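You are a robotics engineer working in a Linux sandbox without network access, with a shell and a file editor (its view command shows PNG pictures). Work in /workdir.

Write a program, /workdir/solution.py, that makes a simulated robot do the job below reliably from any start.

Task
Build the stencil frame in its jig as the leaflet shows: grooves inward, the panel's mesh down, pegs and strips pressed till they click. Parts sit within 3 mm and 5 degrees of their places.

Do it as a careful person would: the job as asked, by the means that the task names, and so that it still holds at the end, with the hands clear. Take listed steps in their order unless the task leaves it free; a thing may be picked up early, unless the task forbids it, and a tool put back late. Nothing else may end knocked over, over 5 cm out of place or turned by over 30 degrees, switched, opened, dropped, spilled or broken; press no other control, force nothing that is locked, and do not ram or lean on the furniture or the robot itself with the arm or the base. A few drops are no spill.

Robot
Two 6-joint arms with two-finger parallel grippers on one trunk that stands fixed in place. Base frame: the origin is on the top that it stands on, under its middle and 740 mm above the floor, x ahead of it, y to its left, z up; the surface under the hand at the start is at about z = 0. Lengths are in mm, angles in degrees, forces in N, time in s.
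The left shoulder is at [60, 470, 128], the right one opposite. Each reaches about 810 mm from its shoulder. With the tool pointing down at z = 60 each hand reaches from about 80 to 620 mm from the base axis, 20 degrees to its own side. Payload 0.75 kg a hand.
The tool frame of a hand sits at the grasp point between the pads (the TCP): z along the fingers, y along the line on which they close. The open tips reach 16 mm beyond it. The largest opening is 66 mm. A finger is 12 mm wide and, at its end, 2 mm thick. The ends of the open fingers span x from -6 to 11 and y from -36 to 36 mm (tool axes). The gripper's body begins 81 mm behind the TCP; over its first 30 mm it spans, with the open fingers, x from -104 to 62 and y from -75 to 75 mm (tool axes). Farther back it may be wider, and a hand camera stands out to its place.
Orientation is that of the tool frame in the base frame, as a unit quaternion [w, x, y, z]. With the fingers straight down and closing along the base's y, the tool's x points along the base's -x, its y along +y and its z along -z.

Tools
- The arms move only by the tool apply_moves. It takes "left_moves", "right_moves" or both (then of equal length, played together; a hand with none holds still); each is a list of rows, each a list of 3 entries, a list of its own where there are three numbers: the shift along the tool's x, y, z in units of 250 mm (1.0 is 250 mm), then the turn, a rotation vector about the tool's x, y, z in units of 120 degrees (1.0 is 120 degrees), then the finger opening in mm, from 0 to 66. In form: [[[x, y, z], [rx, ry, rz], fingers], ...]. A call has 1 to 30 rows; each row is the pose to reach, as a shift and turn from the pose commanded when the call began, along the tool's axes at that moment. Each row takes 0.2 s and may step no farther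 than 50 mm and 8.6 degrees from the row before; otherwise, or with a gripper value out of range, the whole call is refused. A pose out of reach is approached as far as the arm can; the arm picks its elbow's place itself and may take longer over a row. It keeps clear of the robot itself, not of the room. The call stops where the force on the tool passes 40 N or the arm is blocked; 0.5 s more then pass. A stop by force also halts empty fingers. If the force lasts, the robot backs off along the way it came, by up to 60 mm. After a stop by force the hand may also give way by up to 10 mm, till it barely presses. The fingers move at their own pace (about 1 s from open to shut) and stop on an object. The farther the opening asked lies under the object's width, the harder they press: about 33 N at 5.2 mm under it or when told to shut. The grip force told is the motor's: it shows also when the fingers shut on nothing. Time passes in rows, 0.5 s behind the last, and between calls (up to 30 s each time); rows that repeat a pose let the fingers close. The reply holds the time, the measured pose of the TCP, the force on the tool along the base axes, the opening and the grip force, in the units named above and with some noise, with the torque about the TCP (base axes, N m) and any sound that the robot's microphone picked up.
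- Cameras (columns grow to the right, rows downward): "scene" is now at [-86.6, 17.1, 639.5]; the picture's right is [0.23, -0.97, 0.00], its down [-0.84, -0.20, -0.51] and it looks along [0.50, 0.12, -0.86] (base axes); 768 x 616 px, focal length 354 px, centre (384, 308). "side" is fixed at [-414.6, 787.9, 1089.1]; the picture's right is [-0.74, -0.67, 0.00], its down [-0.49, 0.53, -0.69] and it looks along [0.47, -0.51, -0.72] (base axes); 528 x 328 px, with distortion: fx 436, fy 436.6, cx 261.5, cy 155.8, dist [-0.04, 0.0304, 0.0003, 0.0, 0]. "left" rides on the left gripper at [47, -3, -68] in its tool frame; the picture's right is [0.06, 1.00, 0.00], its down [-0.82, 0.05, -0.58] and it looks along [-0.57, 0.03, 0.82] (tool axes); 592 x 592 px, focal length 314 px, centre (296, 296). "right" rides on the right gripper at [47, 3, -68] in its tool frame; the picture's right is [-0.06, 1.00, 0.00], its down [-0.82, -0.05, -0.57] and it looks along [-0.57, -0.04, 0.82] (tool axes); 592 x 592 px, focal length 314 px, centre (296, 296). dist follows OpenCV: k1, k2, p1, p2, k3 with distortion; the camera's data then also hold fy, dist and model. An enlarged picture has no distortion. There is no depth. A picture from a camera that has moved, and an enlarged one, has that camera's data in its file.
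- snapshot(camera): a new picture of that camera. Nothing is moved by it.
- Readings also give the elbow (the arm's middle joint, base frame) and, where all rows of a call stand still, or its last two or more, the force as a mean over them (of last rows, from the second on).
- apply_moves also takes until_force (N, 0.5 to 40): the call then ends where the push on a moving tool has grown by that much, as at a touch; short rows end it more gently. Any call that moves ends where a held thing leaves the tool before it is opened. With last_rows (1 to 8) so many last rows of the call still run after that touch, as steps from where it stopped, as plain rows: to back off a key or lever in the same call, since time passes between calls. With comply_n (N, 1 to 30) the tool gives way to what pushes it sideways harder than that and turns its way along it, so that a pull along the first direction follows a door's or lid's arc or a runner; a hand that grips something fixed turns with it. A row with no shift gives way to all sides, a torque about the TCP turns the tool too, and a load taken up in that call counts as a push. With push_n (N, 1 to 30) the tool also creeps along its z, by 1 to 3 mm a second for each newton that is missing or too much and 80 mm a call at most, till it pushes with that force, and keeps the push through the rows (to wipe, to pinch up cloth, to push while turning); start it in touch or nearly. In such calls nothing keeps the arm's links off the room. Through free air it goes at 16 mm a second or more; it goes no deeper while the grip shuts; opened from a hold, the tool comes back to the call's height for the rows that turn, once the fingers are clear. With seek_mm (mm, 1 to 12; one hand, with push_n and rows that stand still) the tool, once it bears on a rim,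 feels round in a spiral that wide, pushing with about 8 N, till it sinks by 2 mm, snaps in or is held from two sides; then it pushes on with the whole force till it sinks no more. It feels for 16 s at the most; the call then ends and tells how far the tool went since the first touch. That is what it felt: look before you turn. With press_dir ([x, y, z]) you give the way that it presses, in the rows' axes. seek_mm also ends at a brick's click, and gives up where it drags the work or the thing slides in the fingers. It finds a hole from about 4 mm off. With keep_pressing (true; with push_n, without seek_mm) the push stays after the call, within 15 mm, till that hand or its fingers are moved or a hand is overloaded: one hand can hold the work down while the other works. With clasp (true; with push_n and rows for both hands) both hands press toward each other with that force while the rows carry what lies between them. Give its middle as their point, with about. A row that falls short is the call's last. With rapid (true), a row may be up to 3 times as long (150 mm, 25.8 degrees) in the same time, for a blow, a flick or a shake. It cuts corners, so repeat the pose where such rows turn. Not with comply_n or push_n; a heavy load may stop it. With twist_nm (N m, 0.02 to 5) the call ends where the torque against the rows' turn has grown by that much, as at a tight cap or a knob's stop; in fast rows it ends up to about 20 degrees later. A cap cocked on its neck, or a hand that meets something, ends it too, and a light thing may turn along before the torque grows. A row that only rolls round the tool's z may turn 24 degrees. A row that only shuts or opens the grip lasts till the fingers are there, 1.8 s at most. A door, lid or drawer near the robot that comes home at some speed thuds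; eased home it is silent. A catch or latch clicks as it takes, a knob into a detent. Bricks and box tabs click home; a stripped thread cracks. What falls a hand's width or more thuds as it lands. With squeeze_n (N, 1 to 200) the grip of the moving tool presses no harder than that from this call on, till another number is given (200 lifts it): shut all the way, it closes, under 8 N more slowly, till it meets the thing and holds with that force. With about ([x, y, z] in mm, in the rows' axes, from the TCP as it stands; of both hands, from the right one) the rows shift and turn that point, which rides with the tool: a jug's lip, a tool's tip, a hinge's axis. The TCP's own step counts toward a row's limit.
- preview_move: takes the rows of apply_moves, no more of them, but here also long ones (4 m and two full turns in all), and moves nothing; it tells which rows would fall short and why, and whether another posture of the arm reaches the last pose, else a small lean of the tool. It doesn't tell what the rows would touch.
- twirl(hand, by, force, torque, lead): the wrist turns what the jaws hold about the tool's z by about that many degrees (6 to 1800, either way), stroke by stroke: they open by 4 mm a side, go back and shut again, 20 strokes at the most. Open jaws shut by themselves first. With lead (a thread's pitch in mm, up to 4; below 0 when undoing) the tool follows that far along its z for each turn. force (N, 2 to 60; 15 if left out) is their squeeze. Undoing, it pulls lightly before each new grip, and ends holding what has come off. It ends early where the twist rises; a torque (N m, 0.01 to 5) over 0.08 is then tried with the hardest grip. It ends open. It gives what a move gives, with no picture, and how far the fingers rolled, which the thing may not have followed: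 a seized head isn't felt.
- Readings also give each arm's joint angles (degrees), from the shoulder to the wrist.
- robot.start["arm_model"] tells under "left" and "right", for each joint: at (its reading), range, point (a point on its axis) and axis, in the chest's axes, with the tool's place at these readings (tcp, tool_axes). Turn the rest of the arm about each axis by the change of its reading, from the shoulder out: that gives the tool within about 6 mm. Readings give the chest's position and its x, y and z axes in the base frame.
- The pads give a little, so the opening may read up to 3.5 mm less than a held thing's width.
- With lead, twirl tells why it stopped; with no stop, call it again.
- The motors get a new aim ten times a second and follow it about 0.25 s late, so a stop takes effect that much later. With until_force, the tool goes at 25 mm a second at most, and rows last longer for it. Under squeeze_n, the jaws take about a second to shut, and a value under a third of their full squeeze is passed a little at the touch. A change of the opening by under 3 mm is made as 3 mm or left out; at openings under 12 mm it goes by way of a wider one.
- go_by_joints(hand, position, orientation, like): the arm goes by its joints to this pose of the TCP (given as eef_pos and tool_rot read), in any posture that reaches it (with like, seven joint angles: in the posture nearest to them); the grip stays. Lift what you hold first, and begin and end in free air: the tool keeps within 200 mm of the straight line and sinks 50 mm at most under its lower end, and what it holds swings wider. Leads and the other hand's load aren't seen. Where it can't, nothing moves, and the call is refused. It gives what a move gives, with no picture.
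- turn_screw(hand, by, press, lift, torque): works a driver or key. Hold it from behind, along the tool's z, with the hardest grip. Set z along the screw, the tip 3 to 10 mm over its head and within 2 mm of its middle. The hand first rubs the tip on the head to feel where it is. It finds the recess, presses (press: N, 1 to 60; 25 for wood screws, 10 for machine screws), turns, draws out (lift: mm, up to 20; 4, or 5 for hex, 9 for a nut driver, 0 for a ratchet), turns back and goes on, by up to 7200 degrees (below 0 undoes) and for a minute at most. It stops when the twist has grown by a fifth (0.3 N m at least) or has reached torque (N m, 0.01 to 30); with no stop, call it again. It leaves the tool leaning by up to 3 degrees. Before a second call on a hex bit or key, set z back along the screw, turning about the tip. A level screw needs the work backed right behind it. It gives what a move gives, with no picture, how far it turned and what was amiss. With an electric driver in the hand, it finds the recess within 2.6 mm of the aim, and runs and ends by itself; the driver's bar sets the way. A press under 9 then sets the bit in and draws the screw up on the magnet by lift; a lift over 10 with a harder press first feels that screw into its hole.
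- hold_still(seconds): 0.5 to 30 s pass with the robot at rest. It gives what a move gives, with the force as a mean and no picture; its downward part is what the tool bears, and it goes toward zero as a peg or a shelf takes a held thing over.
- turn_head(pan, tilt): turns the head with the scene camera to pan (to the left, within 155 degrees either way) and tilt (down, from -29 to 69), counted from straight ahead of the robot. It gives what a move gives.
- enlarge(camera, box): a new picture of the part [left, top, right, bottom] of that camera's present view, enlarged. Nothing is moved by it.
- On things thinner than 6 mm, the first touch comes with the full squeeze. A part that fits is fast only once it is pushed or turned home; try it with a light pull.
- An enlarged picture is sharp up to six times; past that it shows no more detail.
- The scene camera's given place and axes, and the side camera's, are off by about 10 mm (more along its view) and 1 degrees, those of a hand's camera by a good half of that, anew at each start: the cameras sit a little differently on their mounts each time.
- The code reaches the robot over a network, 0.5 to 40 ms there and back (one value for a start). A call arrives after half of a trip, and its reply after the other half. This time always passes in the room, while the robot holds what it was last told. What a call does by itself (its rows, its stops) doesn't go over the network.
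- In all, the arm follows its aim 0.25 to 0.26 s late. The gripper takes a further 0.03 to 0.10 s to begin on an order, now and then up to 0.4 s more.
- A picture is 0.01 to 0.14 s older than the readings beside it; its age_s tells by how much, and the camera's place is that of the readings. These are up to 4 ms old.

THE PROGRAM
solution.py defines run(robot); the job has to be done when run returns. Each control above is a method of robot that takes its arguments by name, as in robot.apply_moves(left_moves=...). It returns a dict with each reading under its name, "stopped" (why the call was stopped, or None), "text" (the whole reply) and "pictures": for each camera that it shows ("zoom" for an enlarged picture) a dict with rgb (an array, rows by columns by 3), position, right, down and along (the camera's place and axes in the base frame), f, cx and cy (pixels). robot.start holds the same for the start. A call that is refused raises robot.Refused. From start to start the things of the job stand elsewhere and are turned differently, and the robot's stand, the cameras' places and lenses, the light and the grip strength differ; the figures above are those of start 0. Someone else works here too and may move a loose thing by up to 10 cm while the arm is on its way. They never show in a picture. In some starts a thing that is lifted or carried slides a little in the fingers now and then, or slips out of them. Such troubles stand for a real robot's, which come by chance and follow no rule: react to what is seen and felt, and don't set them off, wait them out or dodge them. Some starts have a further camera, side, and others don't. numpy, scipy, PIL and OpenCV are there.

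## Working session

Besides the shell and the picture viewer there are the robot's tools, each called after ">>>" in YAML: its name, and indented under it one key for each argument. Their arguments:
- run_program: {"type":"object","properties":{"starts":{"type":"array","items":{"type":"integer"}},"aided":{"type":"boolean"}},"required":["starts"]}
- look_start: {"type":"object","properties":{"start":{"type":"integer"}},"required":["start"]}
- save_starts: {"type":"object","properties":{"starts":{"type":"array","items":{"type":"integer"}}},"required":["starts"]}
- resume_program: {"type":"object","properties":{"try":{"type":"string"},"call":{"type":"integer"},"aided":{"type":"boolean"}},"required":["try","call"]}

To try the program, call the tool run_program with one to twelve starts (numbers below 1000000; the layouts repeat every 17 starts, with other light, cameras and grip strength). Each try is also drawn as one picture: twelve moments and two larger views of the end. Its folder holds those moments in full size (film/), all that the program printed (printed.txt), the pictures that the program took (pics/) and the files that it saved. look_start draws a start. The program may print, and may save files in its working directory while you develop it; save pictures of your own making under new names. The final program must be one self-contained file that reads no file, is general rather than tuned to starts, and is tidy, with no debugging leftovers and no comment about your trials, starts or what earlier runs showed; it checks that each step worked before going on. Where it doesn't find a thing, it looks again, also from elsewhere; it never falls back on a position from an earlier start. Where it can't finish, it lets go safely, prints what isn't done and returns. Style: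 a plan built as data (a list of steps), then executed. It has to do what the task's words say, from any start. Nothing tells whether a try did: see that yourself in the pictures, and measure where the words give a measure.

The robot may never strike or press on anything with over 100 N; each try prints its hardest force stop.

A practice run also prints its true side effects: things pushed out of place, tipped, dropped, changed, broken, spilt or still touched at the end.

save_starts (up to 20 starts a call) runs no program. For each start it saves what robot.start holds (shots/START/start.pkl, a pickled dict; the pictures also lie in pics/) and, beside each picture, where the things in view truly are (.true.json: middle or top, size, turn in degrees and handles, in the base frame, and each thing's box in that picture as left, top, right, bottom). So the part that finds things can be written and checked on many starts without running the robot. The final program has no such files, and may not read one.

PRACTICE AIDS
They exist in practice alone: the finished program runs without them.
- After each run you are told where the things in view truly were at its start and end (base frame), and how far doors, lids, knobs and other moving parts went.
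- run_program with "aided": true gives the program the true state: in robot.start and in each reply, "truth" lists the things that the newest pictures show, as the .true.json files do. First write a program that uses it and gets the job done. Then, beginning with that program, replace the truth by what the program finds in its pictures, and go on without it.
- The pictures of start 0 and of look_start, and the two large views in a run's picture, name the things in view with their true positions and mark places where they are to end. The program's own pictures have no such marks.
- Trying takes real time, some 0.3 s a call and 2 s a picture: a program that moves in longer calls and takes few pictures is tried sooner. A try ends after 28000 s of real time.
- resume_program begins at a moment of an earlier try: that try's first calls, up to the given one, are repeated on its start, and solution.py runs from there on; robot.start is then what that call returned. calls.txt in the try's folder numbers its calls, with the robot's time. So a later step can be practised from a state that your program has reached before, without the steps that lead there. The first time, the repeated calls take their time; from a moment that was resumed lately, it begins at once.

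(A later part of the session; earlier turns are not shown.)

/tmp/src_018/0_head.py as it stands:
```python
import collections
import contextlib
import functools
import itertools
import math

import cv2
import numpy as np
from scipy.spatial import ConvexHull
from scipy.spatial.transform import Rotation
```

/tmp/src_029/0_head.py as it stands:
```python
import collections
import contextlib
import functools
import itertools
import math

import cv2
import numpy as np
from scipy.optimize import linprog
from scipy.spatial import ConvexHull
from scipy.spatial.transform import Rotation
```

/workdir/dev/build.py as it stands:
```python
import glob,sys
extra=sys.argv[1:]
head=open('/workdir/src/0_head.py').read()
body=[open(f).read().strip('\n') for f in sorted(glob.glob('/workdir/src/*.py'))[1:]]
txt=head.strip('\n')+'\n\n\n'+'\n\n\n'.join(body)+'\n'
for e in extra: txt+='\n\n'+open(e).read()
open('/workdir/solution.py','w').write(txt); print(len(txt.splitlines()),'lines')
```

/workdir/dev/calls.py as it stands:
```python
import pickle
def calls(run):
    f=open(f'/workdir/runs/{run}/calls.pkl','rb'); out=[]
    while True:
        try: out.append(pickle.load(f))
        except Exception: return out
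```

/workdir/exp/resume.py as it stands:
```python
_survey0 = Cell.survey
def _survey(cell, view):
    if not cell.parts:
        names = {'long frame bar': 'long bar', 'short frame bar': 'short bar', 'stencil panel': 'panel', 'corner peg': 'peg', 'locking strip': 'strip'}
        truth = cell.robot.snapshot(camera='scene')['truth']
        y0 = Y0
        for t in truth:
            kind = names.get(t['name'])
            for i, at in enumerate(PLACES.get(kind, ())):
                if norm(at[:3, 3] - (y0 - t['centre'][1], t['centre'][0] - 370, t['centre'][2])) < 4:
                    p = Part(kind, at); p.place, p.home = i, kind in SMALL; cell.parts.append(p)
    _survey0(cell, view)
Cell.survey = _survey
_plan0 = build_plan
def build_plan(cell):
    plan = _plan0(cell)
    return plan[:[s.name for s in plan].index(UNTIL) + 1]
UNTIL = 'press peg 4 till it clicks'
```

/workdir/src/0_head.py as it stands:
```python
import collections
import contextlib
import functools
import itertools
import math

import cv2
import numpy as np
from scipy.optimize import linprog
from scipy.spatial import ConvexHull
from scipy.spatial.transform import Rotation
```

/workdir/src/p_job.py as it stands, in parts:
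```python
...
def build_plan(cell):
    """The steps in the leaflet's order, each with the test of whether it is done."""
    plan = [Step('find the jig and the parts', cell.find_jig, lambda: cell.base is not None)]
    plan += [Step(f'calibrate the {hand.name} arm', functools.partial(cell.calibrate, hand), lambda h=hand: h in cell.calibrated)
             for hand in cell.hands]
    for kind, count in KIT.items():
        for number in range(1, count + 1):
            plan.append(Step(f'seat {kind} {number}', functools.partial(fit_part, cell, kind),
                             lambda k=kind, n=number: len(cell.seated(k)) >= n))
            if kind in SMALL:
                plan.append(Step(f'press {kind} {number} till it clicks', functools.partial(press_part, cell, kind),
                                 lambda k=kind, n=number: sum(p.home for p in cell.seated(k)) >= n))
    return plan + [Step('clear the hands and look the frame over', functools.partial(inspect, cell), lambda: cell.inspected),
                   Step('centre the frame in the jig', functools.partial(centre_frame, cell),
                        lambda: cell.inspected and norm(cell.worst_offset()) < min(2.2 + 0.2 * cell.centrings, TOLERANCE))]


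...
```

```bash
cd /workdir && grep -v "there\|slid" runs/031_start149/out.txt | cut -c1-260; cat > /tmp/t_ex.py <<'E'
Y0 = 80
def build_plan(cell):
    plan = _plan0(cell)
    return plan[:-1] + [plan[-1]._replace(done=lambda: cell.centrings > 1)]
E
python3 dev/build.py exp/log.py exp/resume.py /tmp/t_ex.py; tail -n 1 runs/030_start145/calls.txt
```

```text
STEP find the jig and the parts 0 1445.2 106
    bars []
  survey 15 []
STEP calibrate the left arm 21 1449.0 248
  calibrated left 7
  calibrated left 9
  calibrated left 9
  calibrated left 9
STEP calibrate the right arm 51 1499.3 328
  calibrated right 9
  calibrated right 9
  calibrated right 9
  calibrated right 9
STEP clear the hands and look the frame over 81 1545.6 331
  gauged [1.68 1.99 0.  ] [array([1.04, 0.86]), array([0.93, 0.72]), array([1.04, 0.72]), array([0.93, 0.86]), array([1.68, 1.99])]
STEP centre the frame in the jig 89 1545.6 411
    reach 0.21 [ 0.11  0.08  0.21 -0.03 -0.16  0.43]
    centred left 16.2 1.2 [ 0.48  0.53  0.11 -0.16  0.27  0.01]
    reach 0.79 [ 0.74  0.28 -0.    0.11 -0.05 -0.06]
    centred left 16.2 0.79 [ 0.35  0.32  0.37 -0.26  0.37  1.13]
STEP clear the hands and look the frame over 110 1584.2 411
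  gauged [0.17 0.85 0.  ] [array([-0.18,  0.28]), array([0.16, 0.74]), array([-0.18,  0.74]), array([0.16, 0.28]), array([0.17, 0.85])]
END calls 120 clock 1591.6 wall 145.1 cpu 19.98 MB 419
2879 lines
790 1523.5 s enlarge
```

>>> resume_program:
  try: "030_start145"
  call: 790
  aided: true

```text
start 145: the program ran to its end; ended at 1704 s after 134 calls; force stops 0; side effects: none; picture: runs/032_start145/film.png
truly, at the start (base frame, mm): long frame bar middle [235.0, 380.0, 19.0], turned -90.0 degrees; short frame bar middle [448.0, -215.0, 19.0], turned -90.0 degrees; long frame bar middle [299.0, 380.0, 19.0], turned -90.0 degrees; short frame bar middle [554.0, -246.0, 15.0], turned 98.0 degrees; stencil panel middle [445.0, 440.0, 19.0], turned 97.0 degrees; corner peg middle [226.0, -79.0, 18.0], turned -80.0 degrees; corner peg middle [396.0, -95.0, 18.0], turned -117.0 degrees; corner peg middle [328.0, -352.0, 18.0], turned 44.0 degrees; corner peg middle [229.0, -328.0, 18.0], turned -82.0 degrees; locking strip middle [157.0, -145.0, 9.0], turned 72.0 degrees; locking strip middle [142.0, -242.0, 9.0], turned -138.0 degrees; locking strip middle [148.0, -350.0, 9.0], turned 153.0 degrees; locking strip middle [307.0, -201.0, 17.0], turned 7.0 degrees; locking strip middle [399.0, -209.0, 20.0], turned -98.0 degrees; locking strip middle [252.0, -389.0, 8.0], turned -146.0 degrees; frame jig middle [370.0, 80.0, 21.0], turned -90.0 degrees
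truly, at the end (base frame, mm): long frame bar middle [453.0, 80.0, 33.0], turned 90.0 degrees; short frame bar middle [370.0, -33.0, 33.0], turned 0.0 degrees; long frame bar middle [287.0, 80.0, 33.0], turned -90.0 degrees; short frame bar middle [370.0, 193.0, 33.0], turned -180.0 degrees; stencil panel middle [370.0, 80.0, 33.0], turned -90.0 degrees; corner peg middle [287.0, -33.0, 40.0], turned -159.0 degrees; corner peg middle [454.0, 193.0, 40.0], turned 103.0 degrees; corner peg middle [453.0, -33.0, 40.0], turned -116.0 degrees; corner peg middle [287.0, 193.0, 41.0], turned 100.0 degrees; locking strip middle [370.0, -28.0, 44.0], turned -180.0 degrees; locking strip middle [292.0, 35.0, 44.0], turned -90.0 degrees; locking strip middle [448.0, 35.0, 44.0], turned 90.0 degrees; locking strip middle [370.0, 188.0, 44.0], turned 0.0 degrees; locking strip middle [448.0, 125.0, 44.0], turned -90.0 degrees; locking strip middle [292.0, 125.0, 44.0], turned 90.0 degrees
The frame is built.
```

```bash
cd /workdir && sed -i 's/min(2.2 + 0.2 \* cell.centrings, TOLERANCE)/min(1.8 + 0.4 * cell.centrings, TOLERANCE)/' src/p_job.py; grep -B7 -A3 "STOP" runs/030_start154/out.txt | cut -c1-220; echo ======; grep -B5 -A1 "TROUBLE\|STOP" runs/029_start143/out.txt | cut -c1-220; echo =====;  grep -B12 "TROUBLE" runs/030_start147/out.txt | cut -c1-220; echo =====;  grep -B8 "TROUBLE" runs/030_start151/out.txt | cut -c1-220
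```

```text
  calibrated right 9
  calibrated right 9
STEP seat long bar 1 75 168.8 415
  pick long bar [-300.42  -70.89   18.16] tilt 0.13 cost 2.97 [('left', 34.0, 48.0, 0)]
    lying long bar [ 0.36 -0.18  0.65  0.08 -0.01 -0.02] 0.95 #1@77
    reach 0.77 [ 0.44 -0.48  0.77 -0.41 -0.06 -0.17]
    close 34.0 0.0 17.9
  STOP 85 stopped in row 1 (left hand): the force on the tool passed its limit at 48 N (the readings are 
TROUBLE seat long bar 1 the fingers missed a long bar 85 [('fit_part', 2612), ('pick_up', 2403), ('close_on', 2346)]
    slid 1 0.78 [-0.02  0.07  0.01]
    slid 1 0.88 [0.14 0.04 0.01]
--
    fit [ 0.01 -0.12 -0.14  0.74 -0.    0.04] [(84, 0.95), (139, 0.55)] cam 0.43 rest 418 0.89 #60@592
    bars []
    hover 3.05 [ 1.43 -0.54 -3.56  1.93  1.09 -0.19]
    enter -4.35 [ 1.03 -1.45  4.65  2.02  1.47 -0.21] [ 0.82 -1.16]
    push right 5 [ 1.14 -1.81 -1.98] [-3.4, -7.6, 5.8] False
    fit [ 0.06 -0.02 -0.05  0.31 -0.28 -0.07] [(84, 0.93), (125, 0.54)] cam 0.31 rest 404 0.9 #61@608
    level 0.41
  STOP 609 stopped in row 2 (right hand): the force on the tool passed its limit at 40 N (the readings are
STEP press strip 3 till it clicks 610 1167.9 440
  HEARD 617 snap
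    push left 5 [-0.9  -0.91  5.04] [2.6, -5.4, 14.1] True
======
STEP seat long bar 1 75 129.4 474
  pick long bar [-300.42  -70.96   18.3 ] tilt 0.25 cost 2.8 [('left', 34.0, 48.0, 0)]
    lying long bar [ 0.24 -0.14  0.79 -0.08 -0.09 -0.05] 0.96 #1@77
    reach 0.78 [-0.61  0.49  0.26  0.55 -0.28 -0.02]
    close 34.0 33.6 33.1
  STOP 83 stopped in row 6 (left hand): the held thing left the tool; the commanded pose is now the measu
TROUBLE seat long bar 1 the long bar has slipped in the fingers 83 [('fit_part', 2598), ('pick_up', 2393), ('slide', 888), ('follow', 872), ('send', 861)]
    slid 1 0.75 [-0.06  0.02 -0.  ]
--
STEP seat long bar 2 124 196.7 491
  pick long bar [-300.87  -69.2    18.34] tilt 0.33 cost 5.17 [('left', 34.0, 48.0, 0)]
    lying long bar [ 0.49 -0.18  0.59 -0.3   0.   -0.07] 0.95 #8@128
    reach 0.78 [ 0.49 -0.61 -0.42  0.22  0.07  0.19]
    close 34.0 0.0 25.7
TROUBLE seat long bar 2 the fingers missed a long bar 132 [('fit_part', 2598), ('pick_up', 2389), ('close_on', 2332)]
    slid 1 0.8 [-0.04 -0.11 -0.01]
--
    pressed True -0.39
STEP seat peg 4 433 700.1 491
  pick peg [372.88 -96.88  18.02] tilt 91.71 cost 10.53 [('right', 12.0, 26.0, 2), ('left', 18.0, 30.0, 39)]
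    lying peg [-0.22  0.24  1.04  0.48  1.17  0.86] 0.71 #41@436
    reach 0.34 [-0.16  0.23  0.06 -0.85 -0.18 -0.06]
  STOP 442 stopped in row 1 (right hand): the force on the tool passed its limit at 40 N (the readings are
    close 12.0 0.0 25.6
TROUBLE seat peg 4 the fingers missed a peg 443 [('fit_part', 2598), ('pick_up', 2389), ('close_on', 2332)]
    slid 1 0.78 [-0.13 -0.18  0.01]
=====
  HEARD 266 snap
    push left 13 [-1.35 -1.21  4.28] [-5.5, 4.0, 16.3] True
    pressed True 0.28
STEP seat peg 2 268 498.6 310
  pick peg [ 184.63 -195.53    9.19] tilt 91.64 cost 7.77 [('left', 7.8, 21.8, 28), ('right', 18.0, 30.0, 59)]
    lying peg [-0.11  0.5   2.78  2.82 12.96 -0.81] 0.49 #31@270
  pick peg [ 184.52 -195.02   11.98] tilt 104.87 cost 7.18 [('right', 7.8, 21.8, 15), ('left', 18.0, 30.0, 69)]
    lying peg [  0.7   -0.31  -2.49  -1.99 -12.93   0.49] 0.73 #32@274
  pick peg [ 185.22 -195.33    9.49] tilt 91.79 cost 7.68 [('left', 7.8, 21.8, 28), ('right', 18.0, 30.0, 40)]
    lying peg [-1.42  0.41  2.65  2.05 13.34 -0.53] 0.48 #33@278
  pick peg [ 183.79 -194.92   12.14] tilt 105.29 cost 7.17 [('right', 7.8, 21.8, 15), ('left', 18.0, 30.0, 69)]
    lying peg [  1.14  -0.43  -2.83  -1.98 -12.91   0.3 ] 0.73 #34@282
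TROUBLE seat peg 2 a peg cannot be made out 282 [('fit_part', 2612), ('pick_up', 2399)]
=====
    close 7.8 6.4 32.9
    fit [-0.11  0.17 -0.89 -0.5  -0.87  0.1 ] [(71, 0.83)] cam 0.0 rest 0 0.0 #45@447
  plan right inf 8.55 1 [('right', 6.4, 121), ('left', 18.0, 45)]
    fit [ 0.14  0.01 -0.35  0.03  0.11 -0.01] [(71, 0.94), (59, 0.89)] cam 0.34 rest 0 0.0 #46@452
    reach 1.04 [ 0.61 -0.84 -0.15 -0.32  0.04 -0.27]
    close 18.0 16.4 33.1
    fit [-0.43  0.08  1.01 -0.77  1.19 -0.21] [(24, 0.94), (69, 0.78)] cam 0.24 rest 0 0.0 #47@460
  plan left 5.48 3.48 1 [('left', 16.4, 44)]
TROUBLE seat peg 4 the left arm cannot reach there 461 [('fit_part', 2617), ('bring', 2594), ('seat', 2507), ('travel', 1793)]
```

```bash
cd /workdir && python3 - <<'E'
import sys,glob,re; sys.path.insert(0,'dev')
from calls import calls
def show(run,a,b,h):
    C=[c for c in calls(run) if isinstance(c[2],dict)]
    for n in range(a,b+1):
        nm,kw,r=C[n]
        rows=kw.get(h+'_moves')
        print(n,nm,r['clock'],len(rows) if rows else '',rows[-1][2] if rows else '',r.get(h+'_eef_pos'),r.get(h+'_ft_force'),r.get(h+'_grip_width'),r.get(h+'_grasp_force'),r.get('heard'),(r['stopped'] or '')[:300])
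show('030_start154',79,88,'left'); print()
show('029_start143',129,133,'left'); print()
show('029_start143',439,444,'right'); print()
show('030_start154',605,611,'right')
E
grep -h "passed its limit" runs/02[1-9]_*/out.txt runs/03*/out.txt | grep -o "at [0-9]* N" | sort | uniq -c
```

```text
79 apply_moves 177.7 5 48.0 [298.8, 376.8, 32.0] [-4.8, 2.8, 26.2] 46.6 0.0 None 
80 apply_moves 179.1 3 48.0 [298.8, 376.5, 31.6] [-14.1, 5.2, 20.6] 46.6 0.1 None 
81 apply_moves 180.5 3 48.0 [298.9, 376.3, 31.5] [-13.1, 5.7, 25.8] 46.3 0.1 None 
82 apply_moves 181.9 3 48.0 [298.1, 376.4, 30.7] [-14.8, 5.3, 17.9] 46.8 0.0 None 
83 apply_moves 183.2 3 48.0 [297.8, 376.2, 29.7] [-12.7, 4.9, 22.1] 46.6 0.1 None 
84 apply_moves 185.2 3 0.0 [298.5, 375.9, 25.0] [-4.2, 1.4, 4.8] 0.0 17.9 None 
85 apply_moves 186.6 1 48.0 [291.6, 375.4, 25.9] [-1.1, 0.6, -2.4] 35.5 0.0 None stopped in row 1 (left hand): the force on the tool passed its limit at 48 N (the readings are from after the stop); the commanded pose is now the measured one
86 apply_moves 188.8 7 48.0 [293.2, 373.8, 82.2] [1.4, -0.8, -8.3] 47.5 0.1 None 
87 go_by_joints 189.8   [293.0, 373.9, 82.5] [0.1, -1.3, -0.9] 47.5 0.0 None 
88 apply_moves 194.0 17 48.0 [311.6, 537.5, 299.6] [1.1, 0.0, -7.5] 47.5 0.1 None 

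129 apply_moves 210.5 4 48.0 [301.1, 377.1, 47.2] [0.9, 1.4, 5.7] 47.7 0.0 None 
130 apply_moves 212.1 5 48.0 [300.1, 377.6, 28.4] [0.6, -1.5, 5.2] 47.7 0.0 None 
131 apply_moves 213.8 3 0.0 [299.8, 377.8, 27.9] [-3.0, 1.3, 3.1] 0.0 25.7 None 
132 apply_moves 215.1 1 48.0 [299.4, 377.8, 27.2] [-3.0, 1.4, 3.7] 48.1 0.1 None 
133 apply_moves 217.1 7 48.0 [301.1, 377.7, 82.6] [2.3, -0.7, -7.7] 48.1 0.0 None 

439 apply_moves 711.8 3 26.0 [275.3, -309.4, 57.2] [2.2, 2.8, -5.4] 26.0 0.0 None 
440 apply_moves 713.3 5 26.0 [276.6, -308.7, 39.0] [-0.3, 0.8, 6.5] 26.0 0.1 None 
441 apply_moves 714.5 3 26.0 [275.2, -308.2, 40.1] [0.5, 0.9, -9.1] 26.0 0.2 None 
442 apply_moves 715.4 3 0.0 [276.7, -306.5, 44.5] [-2.2, -1.1, 1.5] 0.0 25.6 None stopped in row 1 (right hand): the force on the tool passed its limit at 40 N (the readings are from after the stop); the commanded pose is now the measured one
443 apply_moves 716.5 1 26.0 [277.3, -307.1, 44.4] [0.3, -0.1, 3.5] 26.0 0.0 None 
444 apply_moves 718.5 7 26.0 [276.7, -312.7, 94.2] [1.5, 1.7, -7.9] 26.0 0.1 None 

605 apply_moves 1161.3 4 0.0 [288.6, 109.3, 58.2] [-3.4, -7.6, 5.8] 21.8 33.2 None 
606 apply_moves 1162.7 3 0.0 [288.7, 109.6, 59.4] [-4.7, -10.2, -5.1] 21.8 33.1 None 
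      9 at 40 N
      1 at 41 N
      1 at 45 N
      1 at 46 N
      2 at 48 NTraceback (most recent call last):
  File "<stdin>", line 12, in <module>
  File "<stdin>", line 8, in show
KeyError: 'clock'
```

```bash
cd /workdir && python3 - <<'E'
import sys,glob,re; sys.path.insert(0,'dev')
from calls import calls
def show(run,a,b,w):
    C=[c for c in calls(run) if isinstance(c[2],dict)]
    for n in range(a,b+1):
        print(n,C[n][0],[(t['centre'],t['yaw'],t['tilt']) for t in C[n][2].get('truth') or [] if w in t['name'] and t['centre'][2]<32])
show('030_start154',76,88,'long'); print()
show('029_start143',127,134,'long'); print()
show('029_start143',436,444,'peg'); print()
E
```

```text
76 apply_moves [([239.0, 458.0, 19.0], -85.0, 0), ([299.0, 380.0, 19.0], -90.0, 0)]
77 snapshot [([239.0, 458.0, 19.0], -85.0, 0), ([299.0, 380.0, 19.0], -90.0, 0)]
78 apply_moves [([239.0, 458.0, 19.0], -85.0, 0), ([349.0, 403.0, 19.0], -94.0, 0)]
79 apply_moves [([239.0, 458.0, 19.0], -85.0, 0), ([349.0, 403.0, 19.0], -94.0, 0)]
80 apply_moves [([239.0, 458.0, 19.0], -85.0, 0), ([349.0, 403.0, 19.0], -94.0, 0)]
81 apply_moves [([239.0, 458.0, 19.0], -85.0, 0), ([349.0, 403.0, 19.0], -94.0, 0)]
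82 apply_moves [([239.0, 458.0, 19.0], -85.0, 0), ([349.0, 403.0, 19.0], -94.0, 0)]
83 apply_moves [([239.0, 458.0, 19.0], -85.0, 0), ([349.0, 403.0, 19.0], -94.0, 0)]
84 apply_moves [([239.0, 458.0, 19.0], -85.0, 0), ([349.0, 403.0, 19.0], -94.0, 0)]
85 apply_moves [([238.0, 458.0, 19.0], -86.0, 0), ([349.0, 403.0, 19.0], -94.0, 0)]
86 apply_moves [([237.0, 458.0, 19.0], -86.0, 0), ([349.0, 403.0, 19.0], -94.0, 0)]
87 go_by_joints [([237.0, 458.0, 19.0], -86.0, 0), ([349.0, 403.0, 19.0], -94.0, 0)]
88 apply_moves [([237.0, 458.0, 19.0], -86.0, 0), ([349.0, 403.0, 19.0], -94.0, 0)]

127 apply_moves [([301.0, 381.0, 19.0], -90.0, 0)]
128 snapshot [([301.0, 381.0, 19.0], -90.0, 0)]
129 apply_moves [([248.0, 384.0, 19.0], -88.0, 0)]
130 apply_moves [([248.0, 384.0, 19.0], -88.0, 0)]
131 apply_moves [([248.0, 384.0, 19.0], -88.0, 0)]
132 apply_moves [([248.0, 384.0, 19.0], -88.0, 0)]
133 apply_moves [([248.0, 384.0, 19.0], -88.0, 0)]
134 apply_moves [([248.0, 384.0, 19.0], -88.0, 0)]

436 snapshot [([274.0, -293.0, 18.0], -40.0, 92)]
437 apply_moves [([274.0, -293.0, 18.0], -40.0, 92)]
438 apply_moves [([274.0, -293.0, 18.0], -40.0, 92)]
439 apply_moves [([274.0, -293.0, 18.0], -40.0, 92)]
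440 apply_moves [([274.0, -293.0, 18.0], -40.0, 92)]
441 apply_moves [([274.0, -293.0, 18.0], -40.0, 92)]
442 apply_moves [([274.0, -291.0, 18.0], -39.0, 92)]
443 apply_moves [([274.0, -291.0, 18.0], -39.0, 92)]
444 apply_moves [([274.0, -291.0, 18.0], -39.0, 92)]
```

```bash
cd /workdir && python3 dev/build.py exp/log.py
```

```text
2853 lines
```

>>> run_program:
  starts: [144,146,153,133,156,157,158,159]
  aided: true

```text
start 144: the program ran to its end; ended at 1395 s after 820 calls; force stops 0; side effects: none; picture: runs/033_start144/film.png
truly, at the start (base frame, mm): long frame bar middle [210.0, 359.0, 19.0], turned -87.0 degrees; short frame bar middle [471.0, -205.0, 19.0], turned 81.0 degrees; long frame bar middle [299.0, 380.0, 19.0], turned -90.0 degrees; short frame bar middle [554.0, -295.0, 16.0], turned 79.0 degrees; stencil panel middle [450.0, 463.0, 19.0], turned 131.0 degrees; corner peg middle [135.0, -126.0, 9.0], turned -47.0 degrees; corner peg middle [243.0, -394.0, 9.0], turned -33.0 degrees; corner peg middle [150.0, -346.0, 8.0], turned 145.0 degrees; corner peg middle [258.0, -278.0, 18.0], turned -148.0 degrees; locking strip middle [295.0, -155.0, 21.0], turned -90.0 degrees; locking strip middle [295.0, -353.0, 18.0], turned 71.0 degrees; locking strip middle [184.0, -312.0, 12.0], turned -93.0 degrees; locking strip middle [182.0, -203.0, 8.0], turned 95.0 degrees; locking strip middle [396.0, -376.0, 14.0], turned 116.0 degrees; locking strip middle [389.0, -275.0, 21.0], turned -90.0 degrees; frame jig middle [370.0, 80.0, 21.0], turned -90.0 degrees
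truly, at the end (base frame, mm): long frame bar middle [453.0, 81.0, 33.0], turned 90.0 degrees; short frame bar middle [369.0, -33.0, 33.0], turned 0.0 degrees; long frame bar middle [287.0, 80.0, 33.0], turned -90.0 degrees; short frame bar middle [370.0, 193.0, 33.0], turned -180.0 degrees; stencil panel middle [369.0, 81.0, 33.0], turned -90.0 degrees; corner peg middle [287.0, -33.0, 41.0], turned -120.0 degrees; corner peg middle [453.0, 194.0, 40.0], turned -145.0 degrees; corner peg middle [287.0, 193.0, 40.0], turned 98.0 degrees; corner peg middle [452.0, -32.0, 41.0], turned -9.0 degrees; locking strip middle [369.0, -28.0, 44.0], turned -180.0 degrees; locking strip middle [292.0, 125.0, 44.0], turned -90.0 degrees; locking strip middle [448.0, 126.0, 44.0], turned -91.0 degrees; locking strip middle [370.0, 188.0, 44.0], turned -180.0 degrees; locking strip middle [448.0, 36.0, 44.0], turned -90.0 degrees; locking strip middle [292.0, 35.0, 44.0], turned 90.0 degrees
seat short bar 1: a short bar is no longer where it was
seat short bar 2: the short bar has slipped in the fingers
The frame is built.

start 146: the program ran to its end; ended at 1217 s after 764 calls; force stops 0; side effects: none; picture: runs/033_start146/film.png
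truly, at the start (base frame, mm): long frame bar middle [235.0, 380.0, 19.0], turned -90.0 degrees; short frame bar middle [448.0, -215.0, 19.0], turned -90.0 degrees; long frame bar middle [299.0, 380.0, 19.0], turned -90.0 degrees; short frame bar middle [609.0, -255.0, 10.0], turned -78.0 degrees; stencil panel middle [457.0, 463.0, 19.0], turned 96.0 degrees; corner peg middle [183.0, -71.0, 8.0], turned -153.0 degrees; corner peg middle [309.0, -323.0, 18.0], turned -96.0 degrees; corner peg middle [246.0, -376.0, 8.0], turned 126.0 degrees; corner peg middle [275.0, -235.0, 18.0], turned 128.0 degrees; locking strip middle [174.0, -120.0, 9.0], turned -159.0 degrees; locking strip middle [154.0, -213.0, 9.0], turned 134.0 degrees; locking strip middle [342.0, -155.0, 21.0], turned -90.0 degrees; locking strip middle [180.0, -355.0, 9.0], turned -43.0 degrees; locking strip middle [389.0, -155.0, 21.0], turned -90.0 degrees; locking strip middle [499.0, -320.0, 18.0], turned 76.0 degrees; frame jig middle [370.0, 80.0, 21.0], turned -90.0 degrees
truly, at the end (base frame, mm): long frame bar middle [453.0, 79.0, 33.0], turned 90.0 degrees; short frame bar middle [369.0, -33.0, 33.0], turned 0.0 degrees; long frame bar middle [287.0, 80.0, 33.0], turned -90.0 degrees; short frame bar middle [370.0, 193.0, 33.0], turned 180.0 degrees; stencil panel middle [370.0, 81.0, 33.0], turned -90.0 degrees; corner peg middle [286.0, -33.0, 41.0], turned -103.0 degrees; corner peg middle [287.0, 193.0, 40.0], turned -128.0 degrees; corner peg middle [453.0, -34.0, 41.0], turned -81.0 degrees; corner peg middle [454.0, 192.0, 41.0], turned 82.0 degrees; locking strip middle [370.0, 188.0, 44.0], turned -180.0 degrees; locking strip middle [369.0, -28.0, 44.0], turned 0.0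 degrees; locking strip middle [291.0, 35.0, 44.0], turned -90.0 degrees; locking strip middle [448.0, 124.0, 44.0], turned 90.0 degrees; locking strip middle [448.0, 34.0, 44.0], turned 90.0 degrees; locking strip middle [292.0, 125.0, 44.0], turned -90.0 degrees
seat peg 4: there is no way to take a peg
seat peg 4: there is no way to take a peg
seat peg 4: there is no way to take a peg
seat peg 4: a peg is no longer where it was
seat peg 4: a peg is no longer where it was
The frame is built.

start 153: the program ran to its end; ended at 1816 s after 1079 calls; force stops 0; side effects: none; picture: runs/033_start153/film.png
truly, at the start (base frame, mm): long frame bar middle [233.0, 467.0, 19.0], turned 97.0 degrees; short frame bar middle [448.0, -215.0, 19.0], turned -90.0 degrees; long frame bar middle [299.0, 380.0, 19.0], turned -90.0 degrees; short frame bar middle [510.0, -215.0, 19.0], turned -90.0 degrees; stencil panel middle [501.0, 436.0, 19.0], turned -39.0 degrees; corner peg middle [153.0, -102.0, 9.0], turned 139.0 degrees; corner peg middle [142.0, -178.0, 9.0], turned -147.0 degrees; corner peg middle [243.0, -349.0, 18.0], turned 122.0 degrees; corner peg middle [295.0, -289.0, 25.0], turned -106.0 degrees; locking strip middle [295.0, -155.0, 21.0], turned -90.0 degrees; locking strip middle [348.0, -357.0, 18.0], turned 144.0 degrees; locking strip middle [342.0, -155.0, 21.0], turned -90.0 degrees; locking strip middle [593.0, -218.0, 9.0], turned -170.0 degrees; locking strip middle [166.0, -326.0, 9.0], turned 2.0 degrees; locking strip middle [389.0, -275.0, 21.0], turned -90.0 degrees; frame jig middle [370.0, 80.0, 21.0], turned -90.0 degrees
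truly, at the end (base frame, mm): long frame bar middle [454.0, 80.0, 33.0], turned 90.0 degrees; short frame bar middle [371.0, -33.0, 33.0], turned 0.0 degrees; long frame bar middle [288.0, 80.0, 33.0], turned -90.0 degrees; short frame bar middle [371.0, 193.0, 33.0], turned 180.0 degrees; stencil panel middle [371.0, 80.0, 33.0], turned 90.0 degrees; corner peg middle [454.0, 193.0, 40.0], turned 105.0 degrees; corner peg middle [288.0, 193.0, 40.0], turned 140.0 degrees; corner peg middle [288.0, -33.0, 40.0], turned -135.0 degrees; corner peg middle [453.0, -33.0, 40.0], turned -171.0 degrees; locking strip middle [293.0, 125.0, 44.0], turned 90.0 degrees; locking strip middle [293.0, 35.0, 44.0], turned 90.0 degrees; locking strip middle [449.0, 125.0, 44.0], turned 90.0 degrees; locking strip middle [449.0, 35.0, 44.0], turned -90.0 degrees; locking strip middle [371.0, 188.0, 44.0], turned 0.0 degrees; locking strip middle [371.0, -28.0, 44.0], turned 0.0 degrees
seat peg 2: the peg has slipped in the fingers
seat peg 2: a peg is no longer where it was
seat peg 2: a peg cannot be made out
seat peg 4: a peg cannot be made out
The frame is built.

start 133: the program ran to its end; ended at 1297 s after 763 calls; force stops 0; side effects: none; picture: runs/033_start133/film.png
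truly, at the start (base frame, mm): long frame bar middle [117.0, 273.0, 10.0], turned 73.0 degrees; short frame bar middle [455.0, -294.0, 19.0], turned -93.0 degrees; long frame bar middle [299.0, 280.0, 19.0], turned -90.0 degrees; short frame bar middle [577.0, -347.0, 15.0], turned 52.0 degrees; stencil panel middle [460.0, 367.0, 19.0], turned 111.0 degrees; corner peg middle [169.0, -246.0, 9.0], turned -115.0 degrees; corner peg middle [387.0, -463.0, 12.0], turned -180.0 degrees; corner peg middle [192.0, -437.0, 15.0], turned -33.0 degrees; corner peg middle [277.0, -431.0, 18.0], turned 119.0 degrees; locking strip middle [264.0, -231.0, 18.0], turned -83.0 degrees; locking strip middle [142.0, -337.0, 9.0], turned 71.0 degrees; locking strip middle [288.0, -323.0, 17.0], turned -148.0 degrees; locking strip middle [254.0, -491.0, 9.0], turned 109.0 degrees; locking strip middle [389.0, -255.0, 21.0], turned -90.0 degrees; locking strip middle [389.0, -375.0, 21.0], turned -90.0 degrees
truly, at the end (base frame, mm): long frame bar middle [452.0, -20.0, 33.0], turned 90.0 degrees; short frame bar middle [369.0, -134.0, 33.0], turned 0.0 degrees; long frame bar middle [286.0, -21.0, 33.0], turned -90.0 degrees; short frame bar middle [370.0, 92.0, 33.0], turned -180.0 degrees; stencil panel middle [370.0, -21.0, 33.0], turned -90.0 degrees; corner peg middle [452.0, 93.0, 40.0], turned 105.0 degrees; corner peg middle [287.0, -134.0, 41.0], turned -63.0 degrees; corner peg middle [452.0, -133.0, 40.0], turned 77.0 degrees; corner peg middle [286.0, 92.0, 41.0], turned 77.0 degrees; locking strip middle [370.0, 87.0, 44.0], turned -180.0 degrees; locking strip middle [447.0, -65.0, 44.0], turned -90.0 degrees; locking strip middle [447.0, 25.0, 44.0], turned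 -89.0 degrees; locking strip middle [291.0, 24.0, 44.0], turned 90.0 degrees; locking strip middle [369.0, -129.0, 44.0], turned 1.0 degrees; locking strip middle [292.0, -66.0, 44.0], turned 90.0 degrees
The frame is built.

start 156: the program ran to its end; ended at 2211 s after 1653 calls; force stops 0; side effects: none; picture: runs/033_start156/film.png
truly, at the start (base frame, mm): long frame bar middle [136.0, 291.0, 16.0], turned -160.0 degrees; short frame bar middle [448.0, -265.0, 19.0], turned -90.0 degrees; long frame bar middle [299.0, 330.0, 19.0], turned -90.0 degrees; short frame bar middle [510.0, -265.0, 19.0], turned -90.0 degrees; stencil panel middle [476.0, 333.0, 19.0], turned -3.0 degrees; corner peg middle [201.0, -110.0, 12.0], turned -167.0 degrees; corner peg middle [469.0, -398.0, 18.0], turned 150.0 degrees; corner peg middle [271.0, -450.0, 9.0], turned -92.0 degrees; corner peg middle [236.0, -427.0, 15.0], turned -13.0 degrees; locking strip middle [295.0, -205.0, 21.0], turned -90.0 degrees; locking strip middle [340.0, -442.0, 8.0], turned 133.0 degrees; locking strip middle [158.0, -235.0, 9.0], turned 25.0 degrees; locking strip middle [342.0, -325.0, 21.0], turned -90.0 degrees; locking strip middle [576.0, -248.0, 9.0], turned 91.0 degrees; locking strip middle [158.0, -358.0, 9.0], turned 9.0 degrees; frame jig middle [370.0, 30.0, 21.0], turned -90.0 degrees
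truly, at the end (base frame, mm): long frame bar middle [455.0, 28.0, 33.0], turned 90.0 degrees; short frame bar middle [371.0, 142.0, 33.0], turned 180.0 degrees; long frame bar middle [289.0, 28.0, 33.0], turned -90.0 degrees; short frame bar middle [372.0, -85.0, 33.0], turned 0.0 degrees; stencil panel middle [354.0, 298.0, 19.0], turned 168.0 degrees; corner peg middle [289.0, -85.0, 40.0], turned -126.0 degrees; corner peg middle [455.0, 141.0, 40.0], turned 88.0 degrees; corner peg middle [455.0, -85.0, 40.0], turned -90.0 degrees; corner peg middle [288.0, 141.0, 40.0], turned 15.0 degrees; locking strip middle [295.0, -205.0, 21.0], turned -90.0 degrees; locking strip middle [340.0, -442.0, 8.0], turned 133.0 degrees; locking strip middle [158.0, -235.0, 9.0], turned 25.0 degrees; locking strip middle [342.0, -325.0, 21.0], turned -90.0 degrees; locking strip middle [576.0, -248.0, 9.0], turned 91.0 degrees; locking strip middle [158.0, -358.0, 9.0], turned 9.0 degrees
seat panel 1: a panel will not go in
seat panel 1: a panel will not go in
seat panel 1: a panel will not go in
seat panel 1: a panel will not go in
seat panel 1: a panel will not go in
seat panel 1: a panel will not go in
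seat panel 1: a panel will not go in
seat panel 1: a panel will not go in
seat panel 1: a panel will not go in
seat panel 1: a panel will not go in
seat panel 1: a panel will not go in
seat panel 1: a panel will not go in
seat panel 1: a panel will not go in
seat panel 1: a panel will not go in
Not done: seat panel 1; seat strip 1; press strip 1 till it clicks; seat strip 2; press strip 2 till it clicks; seat strip 3; press strip 3 till it clicks; seat strip 4; press strip 4 till it clicks; seat strip 5; press strip 5 till it clicks; seat strip 6; press strip 6 till it clicks; clear the hands and look the frame over; centre the frame in the jig

start 157: the program ran to its end; ended at 1273 s after 762 calls; force stops 0; side effects: none; picture: runs/033_start157/film.png
truly, at the start (base frame, mm): long frame bar middle [230.0, 356.0, 19.0], turned -91.0 degrees; short frame bar middle [448.0, -265.0, 19.0], turned -90.0 degrees; long frame bar middle [299.0, 330.0, 19.0], turned -90.0 degrees; short frame bar middle [585.0, -229.0, 15.0], turned 12.0 degrees; stencil panel middle [495.0, 328.0, 19.0], turned 178.0 degrees; corner peg middle [159.0, -152.0, 9.0], turned -86.0 degrees; corner peg middle [235.0, -428.0, 9.0], turned -11.0 degrees; corner peg middle [195.0, -228.0, 15.0], turned 71.0 degrees; corner peg middle [164.0, -325.0, 15.0], turned -129.0 degrees; locking strip middle [295.0, -205.0, 21.0], turned -90.0 degrees; locking strip middle [313.0, -385.0, 17.0], turned -95.0 degrees; locking strip middle [523.0, -355.0, 18.0], turned -28.0 degrees; locking strip middle [182.0, -398.0, 9.0], turned 124.0 degrees; locking strip middle [389.0, -205.0, 21.0], turned -90.0 degrees; locking strip middle [313.0, -297.0, 21.0], turned -56.0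 degrees
truly, at the end (base frame, mm): long frame bar middle [453.0, 31.0, 33.0], turned 90.0 degrees; short frame bar middle [370.0, -82.0, 33.0], turned 0.0 degrees; long frame bar middle [287.0, 31.0, 33.0], turned -90.0 degrees; short frame bar middle [370.0, 144.0, 33.0], turned 180.0 degrees; stencil panel middle [370.0, 30.0, 33.0], turned -90.0 degrees; corner peg middle [453.0, 144.0, 40.0], turned 88.0 degrees; corner peg middle [453.0, -82.0, 40.0], turned -77.0 degrees; corner peg middle [287.0, 144.0, 40.0], turned -73.0 degrees; corner peg middle [287.0, -82.0, 40.0], turned 173.0 degrees; locking strip middle [292.0, -14.0, 44.0], turned 90.0 degrees; locking strip middle [448.0, 76.0, 44.0], turned -89.0 degrees; locking strip middle [448.0, -14.0, 44.0], turned -90.0 degrees; locking strip middle [370.0, 139.0, 44.0], turned 0.0 degrees; locking strip middle [370.0, -77.0, 44.0], turned 0.0 degrees; locking strip middle [292.0, 76.0, 44.0], turned 90.0 degrees
seat long bar 1: a long bar is no longer where it was
seat strip 6: something is in the way of the fingers
seat strip 6: something is in the way of the fingers
The frame is built.

start 158: the program ran to its end; ended at 1179 s after 725 calls; force stops 0; side effects: none; picture: runs/033_start158/film.png
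truly, at the start (base frame, mm): long frame bar middle [213.0, 467.0, 19.0], turned -88.0 degrees; short frame bar middle [448.0, -115.0, 19.0], turned -90.0 degrees; long frame bar middle [299.0, 480.0, 19.0], turned -90.0 degrees; short frame bar middle [561.0, -187.0, 10.0], turned -90.0 degrees; stencil panel middle [492.0, 511.0, 19.0], turned 161.0 degrees; corner peg middle [164.0, 14.0, 9.0], turned 167.0 degrees; corner peg middle [382.0, -235.0, 18.0], turned -40.0 degrees; corner peg middle [395.0, -115.0, 18.0], turned 83.0 degrees; corner peg middle [160.0, -237.0, 8.0], turned 64.0 degrees; locking strip middle [295.0, -55.0, 21.0], turned -90.0 degrees; locking strip middle [168.0, -102.0, 9.0], turned -31.0 degrees; locking strip middle [342.0, -55.0, 21.0], turned -90.0 degrees; locking strip middle [342.0, -175.0, 21.0], turned -90.0 degrees; locking strip middle [389.0, -55.0, 21.0], turned -90.0 degrees; locking strip middle [281.0, -249.0, 18.0], turned -133.0 degrees; frame jig middle [370.0, 180.0, 21.0], turned -90.0 degrees
truly, at the end (base frame, mm): long frame bar middle [287.0, 180.0, 33.0], turned -90.0 degrees; short frame bar middle [370.0, 67.0, 33.0], turned 0.0 degrees; long frame bar middle [453.0, 180.0, 33.0], turned 90.0 degrees; short frame bar middle [370.0, 293.0, 33.0], turned 180.0 degrees; stencil panel middle [370.0, 180.0, 33.0], turned 90.0 degrees; corner peg middle [452.0, 293.0, 40.0], turned 103.0 degrees; corner peg middle [287.0, 293.0, 41.0], turned 104.0 degrees; corner peg middle [287.0, 67.0, 40.0], turned 89.0 degrees; corner peg middle [453.0, 67.0, 40.0], turned -83.0 degrees; locking strip middle [292.0, 225.0, 44.0], turned 90.0 degrees; locking strip middle [448.0, 225.0, 44.0], turned 90.0 degrees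; locking strip middle [292.0, 135.0, 44.0], turned -90.0 degrees; locking strip middle [370.0, 288.0, 44.0], turned -1.0 degrees; locking strip middle [448.0, 135.0, 44.0], turned -90.0 degrees; locking strip middle [370.0, 72.0, 44.0], turned 0.0 degrees
The frame is built.

start 159: the program ran to its end; ended at 2758 s after 1753 calls; force stops 0; side effects: none; picture: runs/033_start159/film.png
truly, at the start (base frame, mm): long frame bar middle [102.0, 177.0, 10.0], turned -99.0 degrees; short frame bar middle [448.0, -415.0, 19.0], turned -90.0 degrees; long frame bar middle [299.0, 245.0, 19.0], turned 102.0 degrees; short frame bar middle [581.0, -426.0, 15.0], turned 140.0 degrees; stencil panel middle [503.0, 212.0, 19.0], turned -90.0 degrees; corner peg middle [144.0, -265.0, 8.0], turned -25.0 degrees; corner peg middle [210.0, -424.0, 18.0], turned 169.0 degrees; corner peg middle [326.0, -306.0, 18.0], turned -51.0 degrees; corner peg middle [193.0, -494.0, 15.0], turned -67.0 degrees; locking strip middle [138.0, -350.0, 9.0], turned -33.0 degrees; locking strip middle [200.0, -588.0, 9.0], turned -1.0 degrees; locking strip middle [275.0, -495.0, 17.0], turned -78.0 degrees; locking strip middle [275.0, -377.0, 17.0], turned -97.0 degrees; locking strip middle [389.0, -355.0, 21.0], turned -90.0 degrees; locking strip middle [327.0, -529.0, 17.0], turned 93.0 degrees; frame parts board middle [370.0, -120.0, 12.0], turned -90.0 degrees
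truly, at the end (base frame, mm): long frame bar middle [454.0, -121.0, 33.0], turned 90.0 degrees; short frame bar middle [371.0, -7.0, 33.0], turned 180.0 degrees; long frame bar middle [287.0, -120.0, 33.0], turned -90.0 degrees; short frame bar middle [370.0, -234.0, 33.0], turned 0.0 degrees; stencil panel middle [371.0, -121.0, 33.0], turned -90.0 degrees; corner peg middle [287.0, -233.0, 40.0], turned 105.0 degrees; corner peg middle [454.0, -8.0, 40.0], turned -100.0 degrees; corner peg middle [287.0, -7.0, 40.0], turned -157.0 degrees; corner peg middle [453.0, -234.0, 41.0], turned -179.0 degrees; locking strip middle [138.0, -350.0, 9.0], turned -33.0 degrees; locking strip middle [292.0, -165.0, 44.0], turned -91.0 degrees; locking strip middle [371.0, -12.0, 44.0], turned 180.0 degrees; locking strip middle [449.0, -76.0, 44.0], turned 90.0 degrees; locking strip middle [449.0, -166.0, 44.0], turned 90.0 degrees; locking strip middle [292.0, -75.0, 44.0], turned 90.0 degrees
seat short bar 1: the short bar has slipped in the fingers
seat short bar 1: a short bar is no longer where it was
seat short bar 2: the short bar has slipped in the fingers
seat peg 4: a peg cannot be brought to its place
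seat strip 6: there is no way to take a strip
seat strip 6: there is no way to take a strip
seat strip 6: a strip is nowhere to be seen
seat strip 6: a strip is nowhere to be seen
seat strip 6: a strip is nowhere to be seen
seat strip 6: a strip is nowhere to be seen
seat strip 6: a strip is nowhere to be seen
seat strip 6: a strip is nowhere to be seen
seat strip 6: there is no way to take a strip
seat strip 6: a strip is nowhere to be seen
seat strip 6: a strip is nowhere to be seen
seat strip 6: a strip is nowhere to be seen
seat strip 6: a strip is nowhere to be seen
seat strip 6: a strip is nowhere to be seen
Not done: seat strip 6; press strip 6 till it clicks; clear the hands and look the frame over; centre the frame in the jig
```

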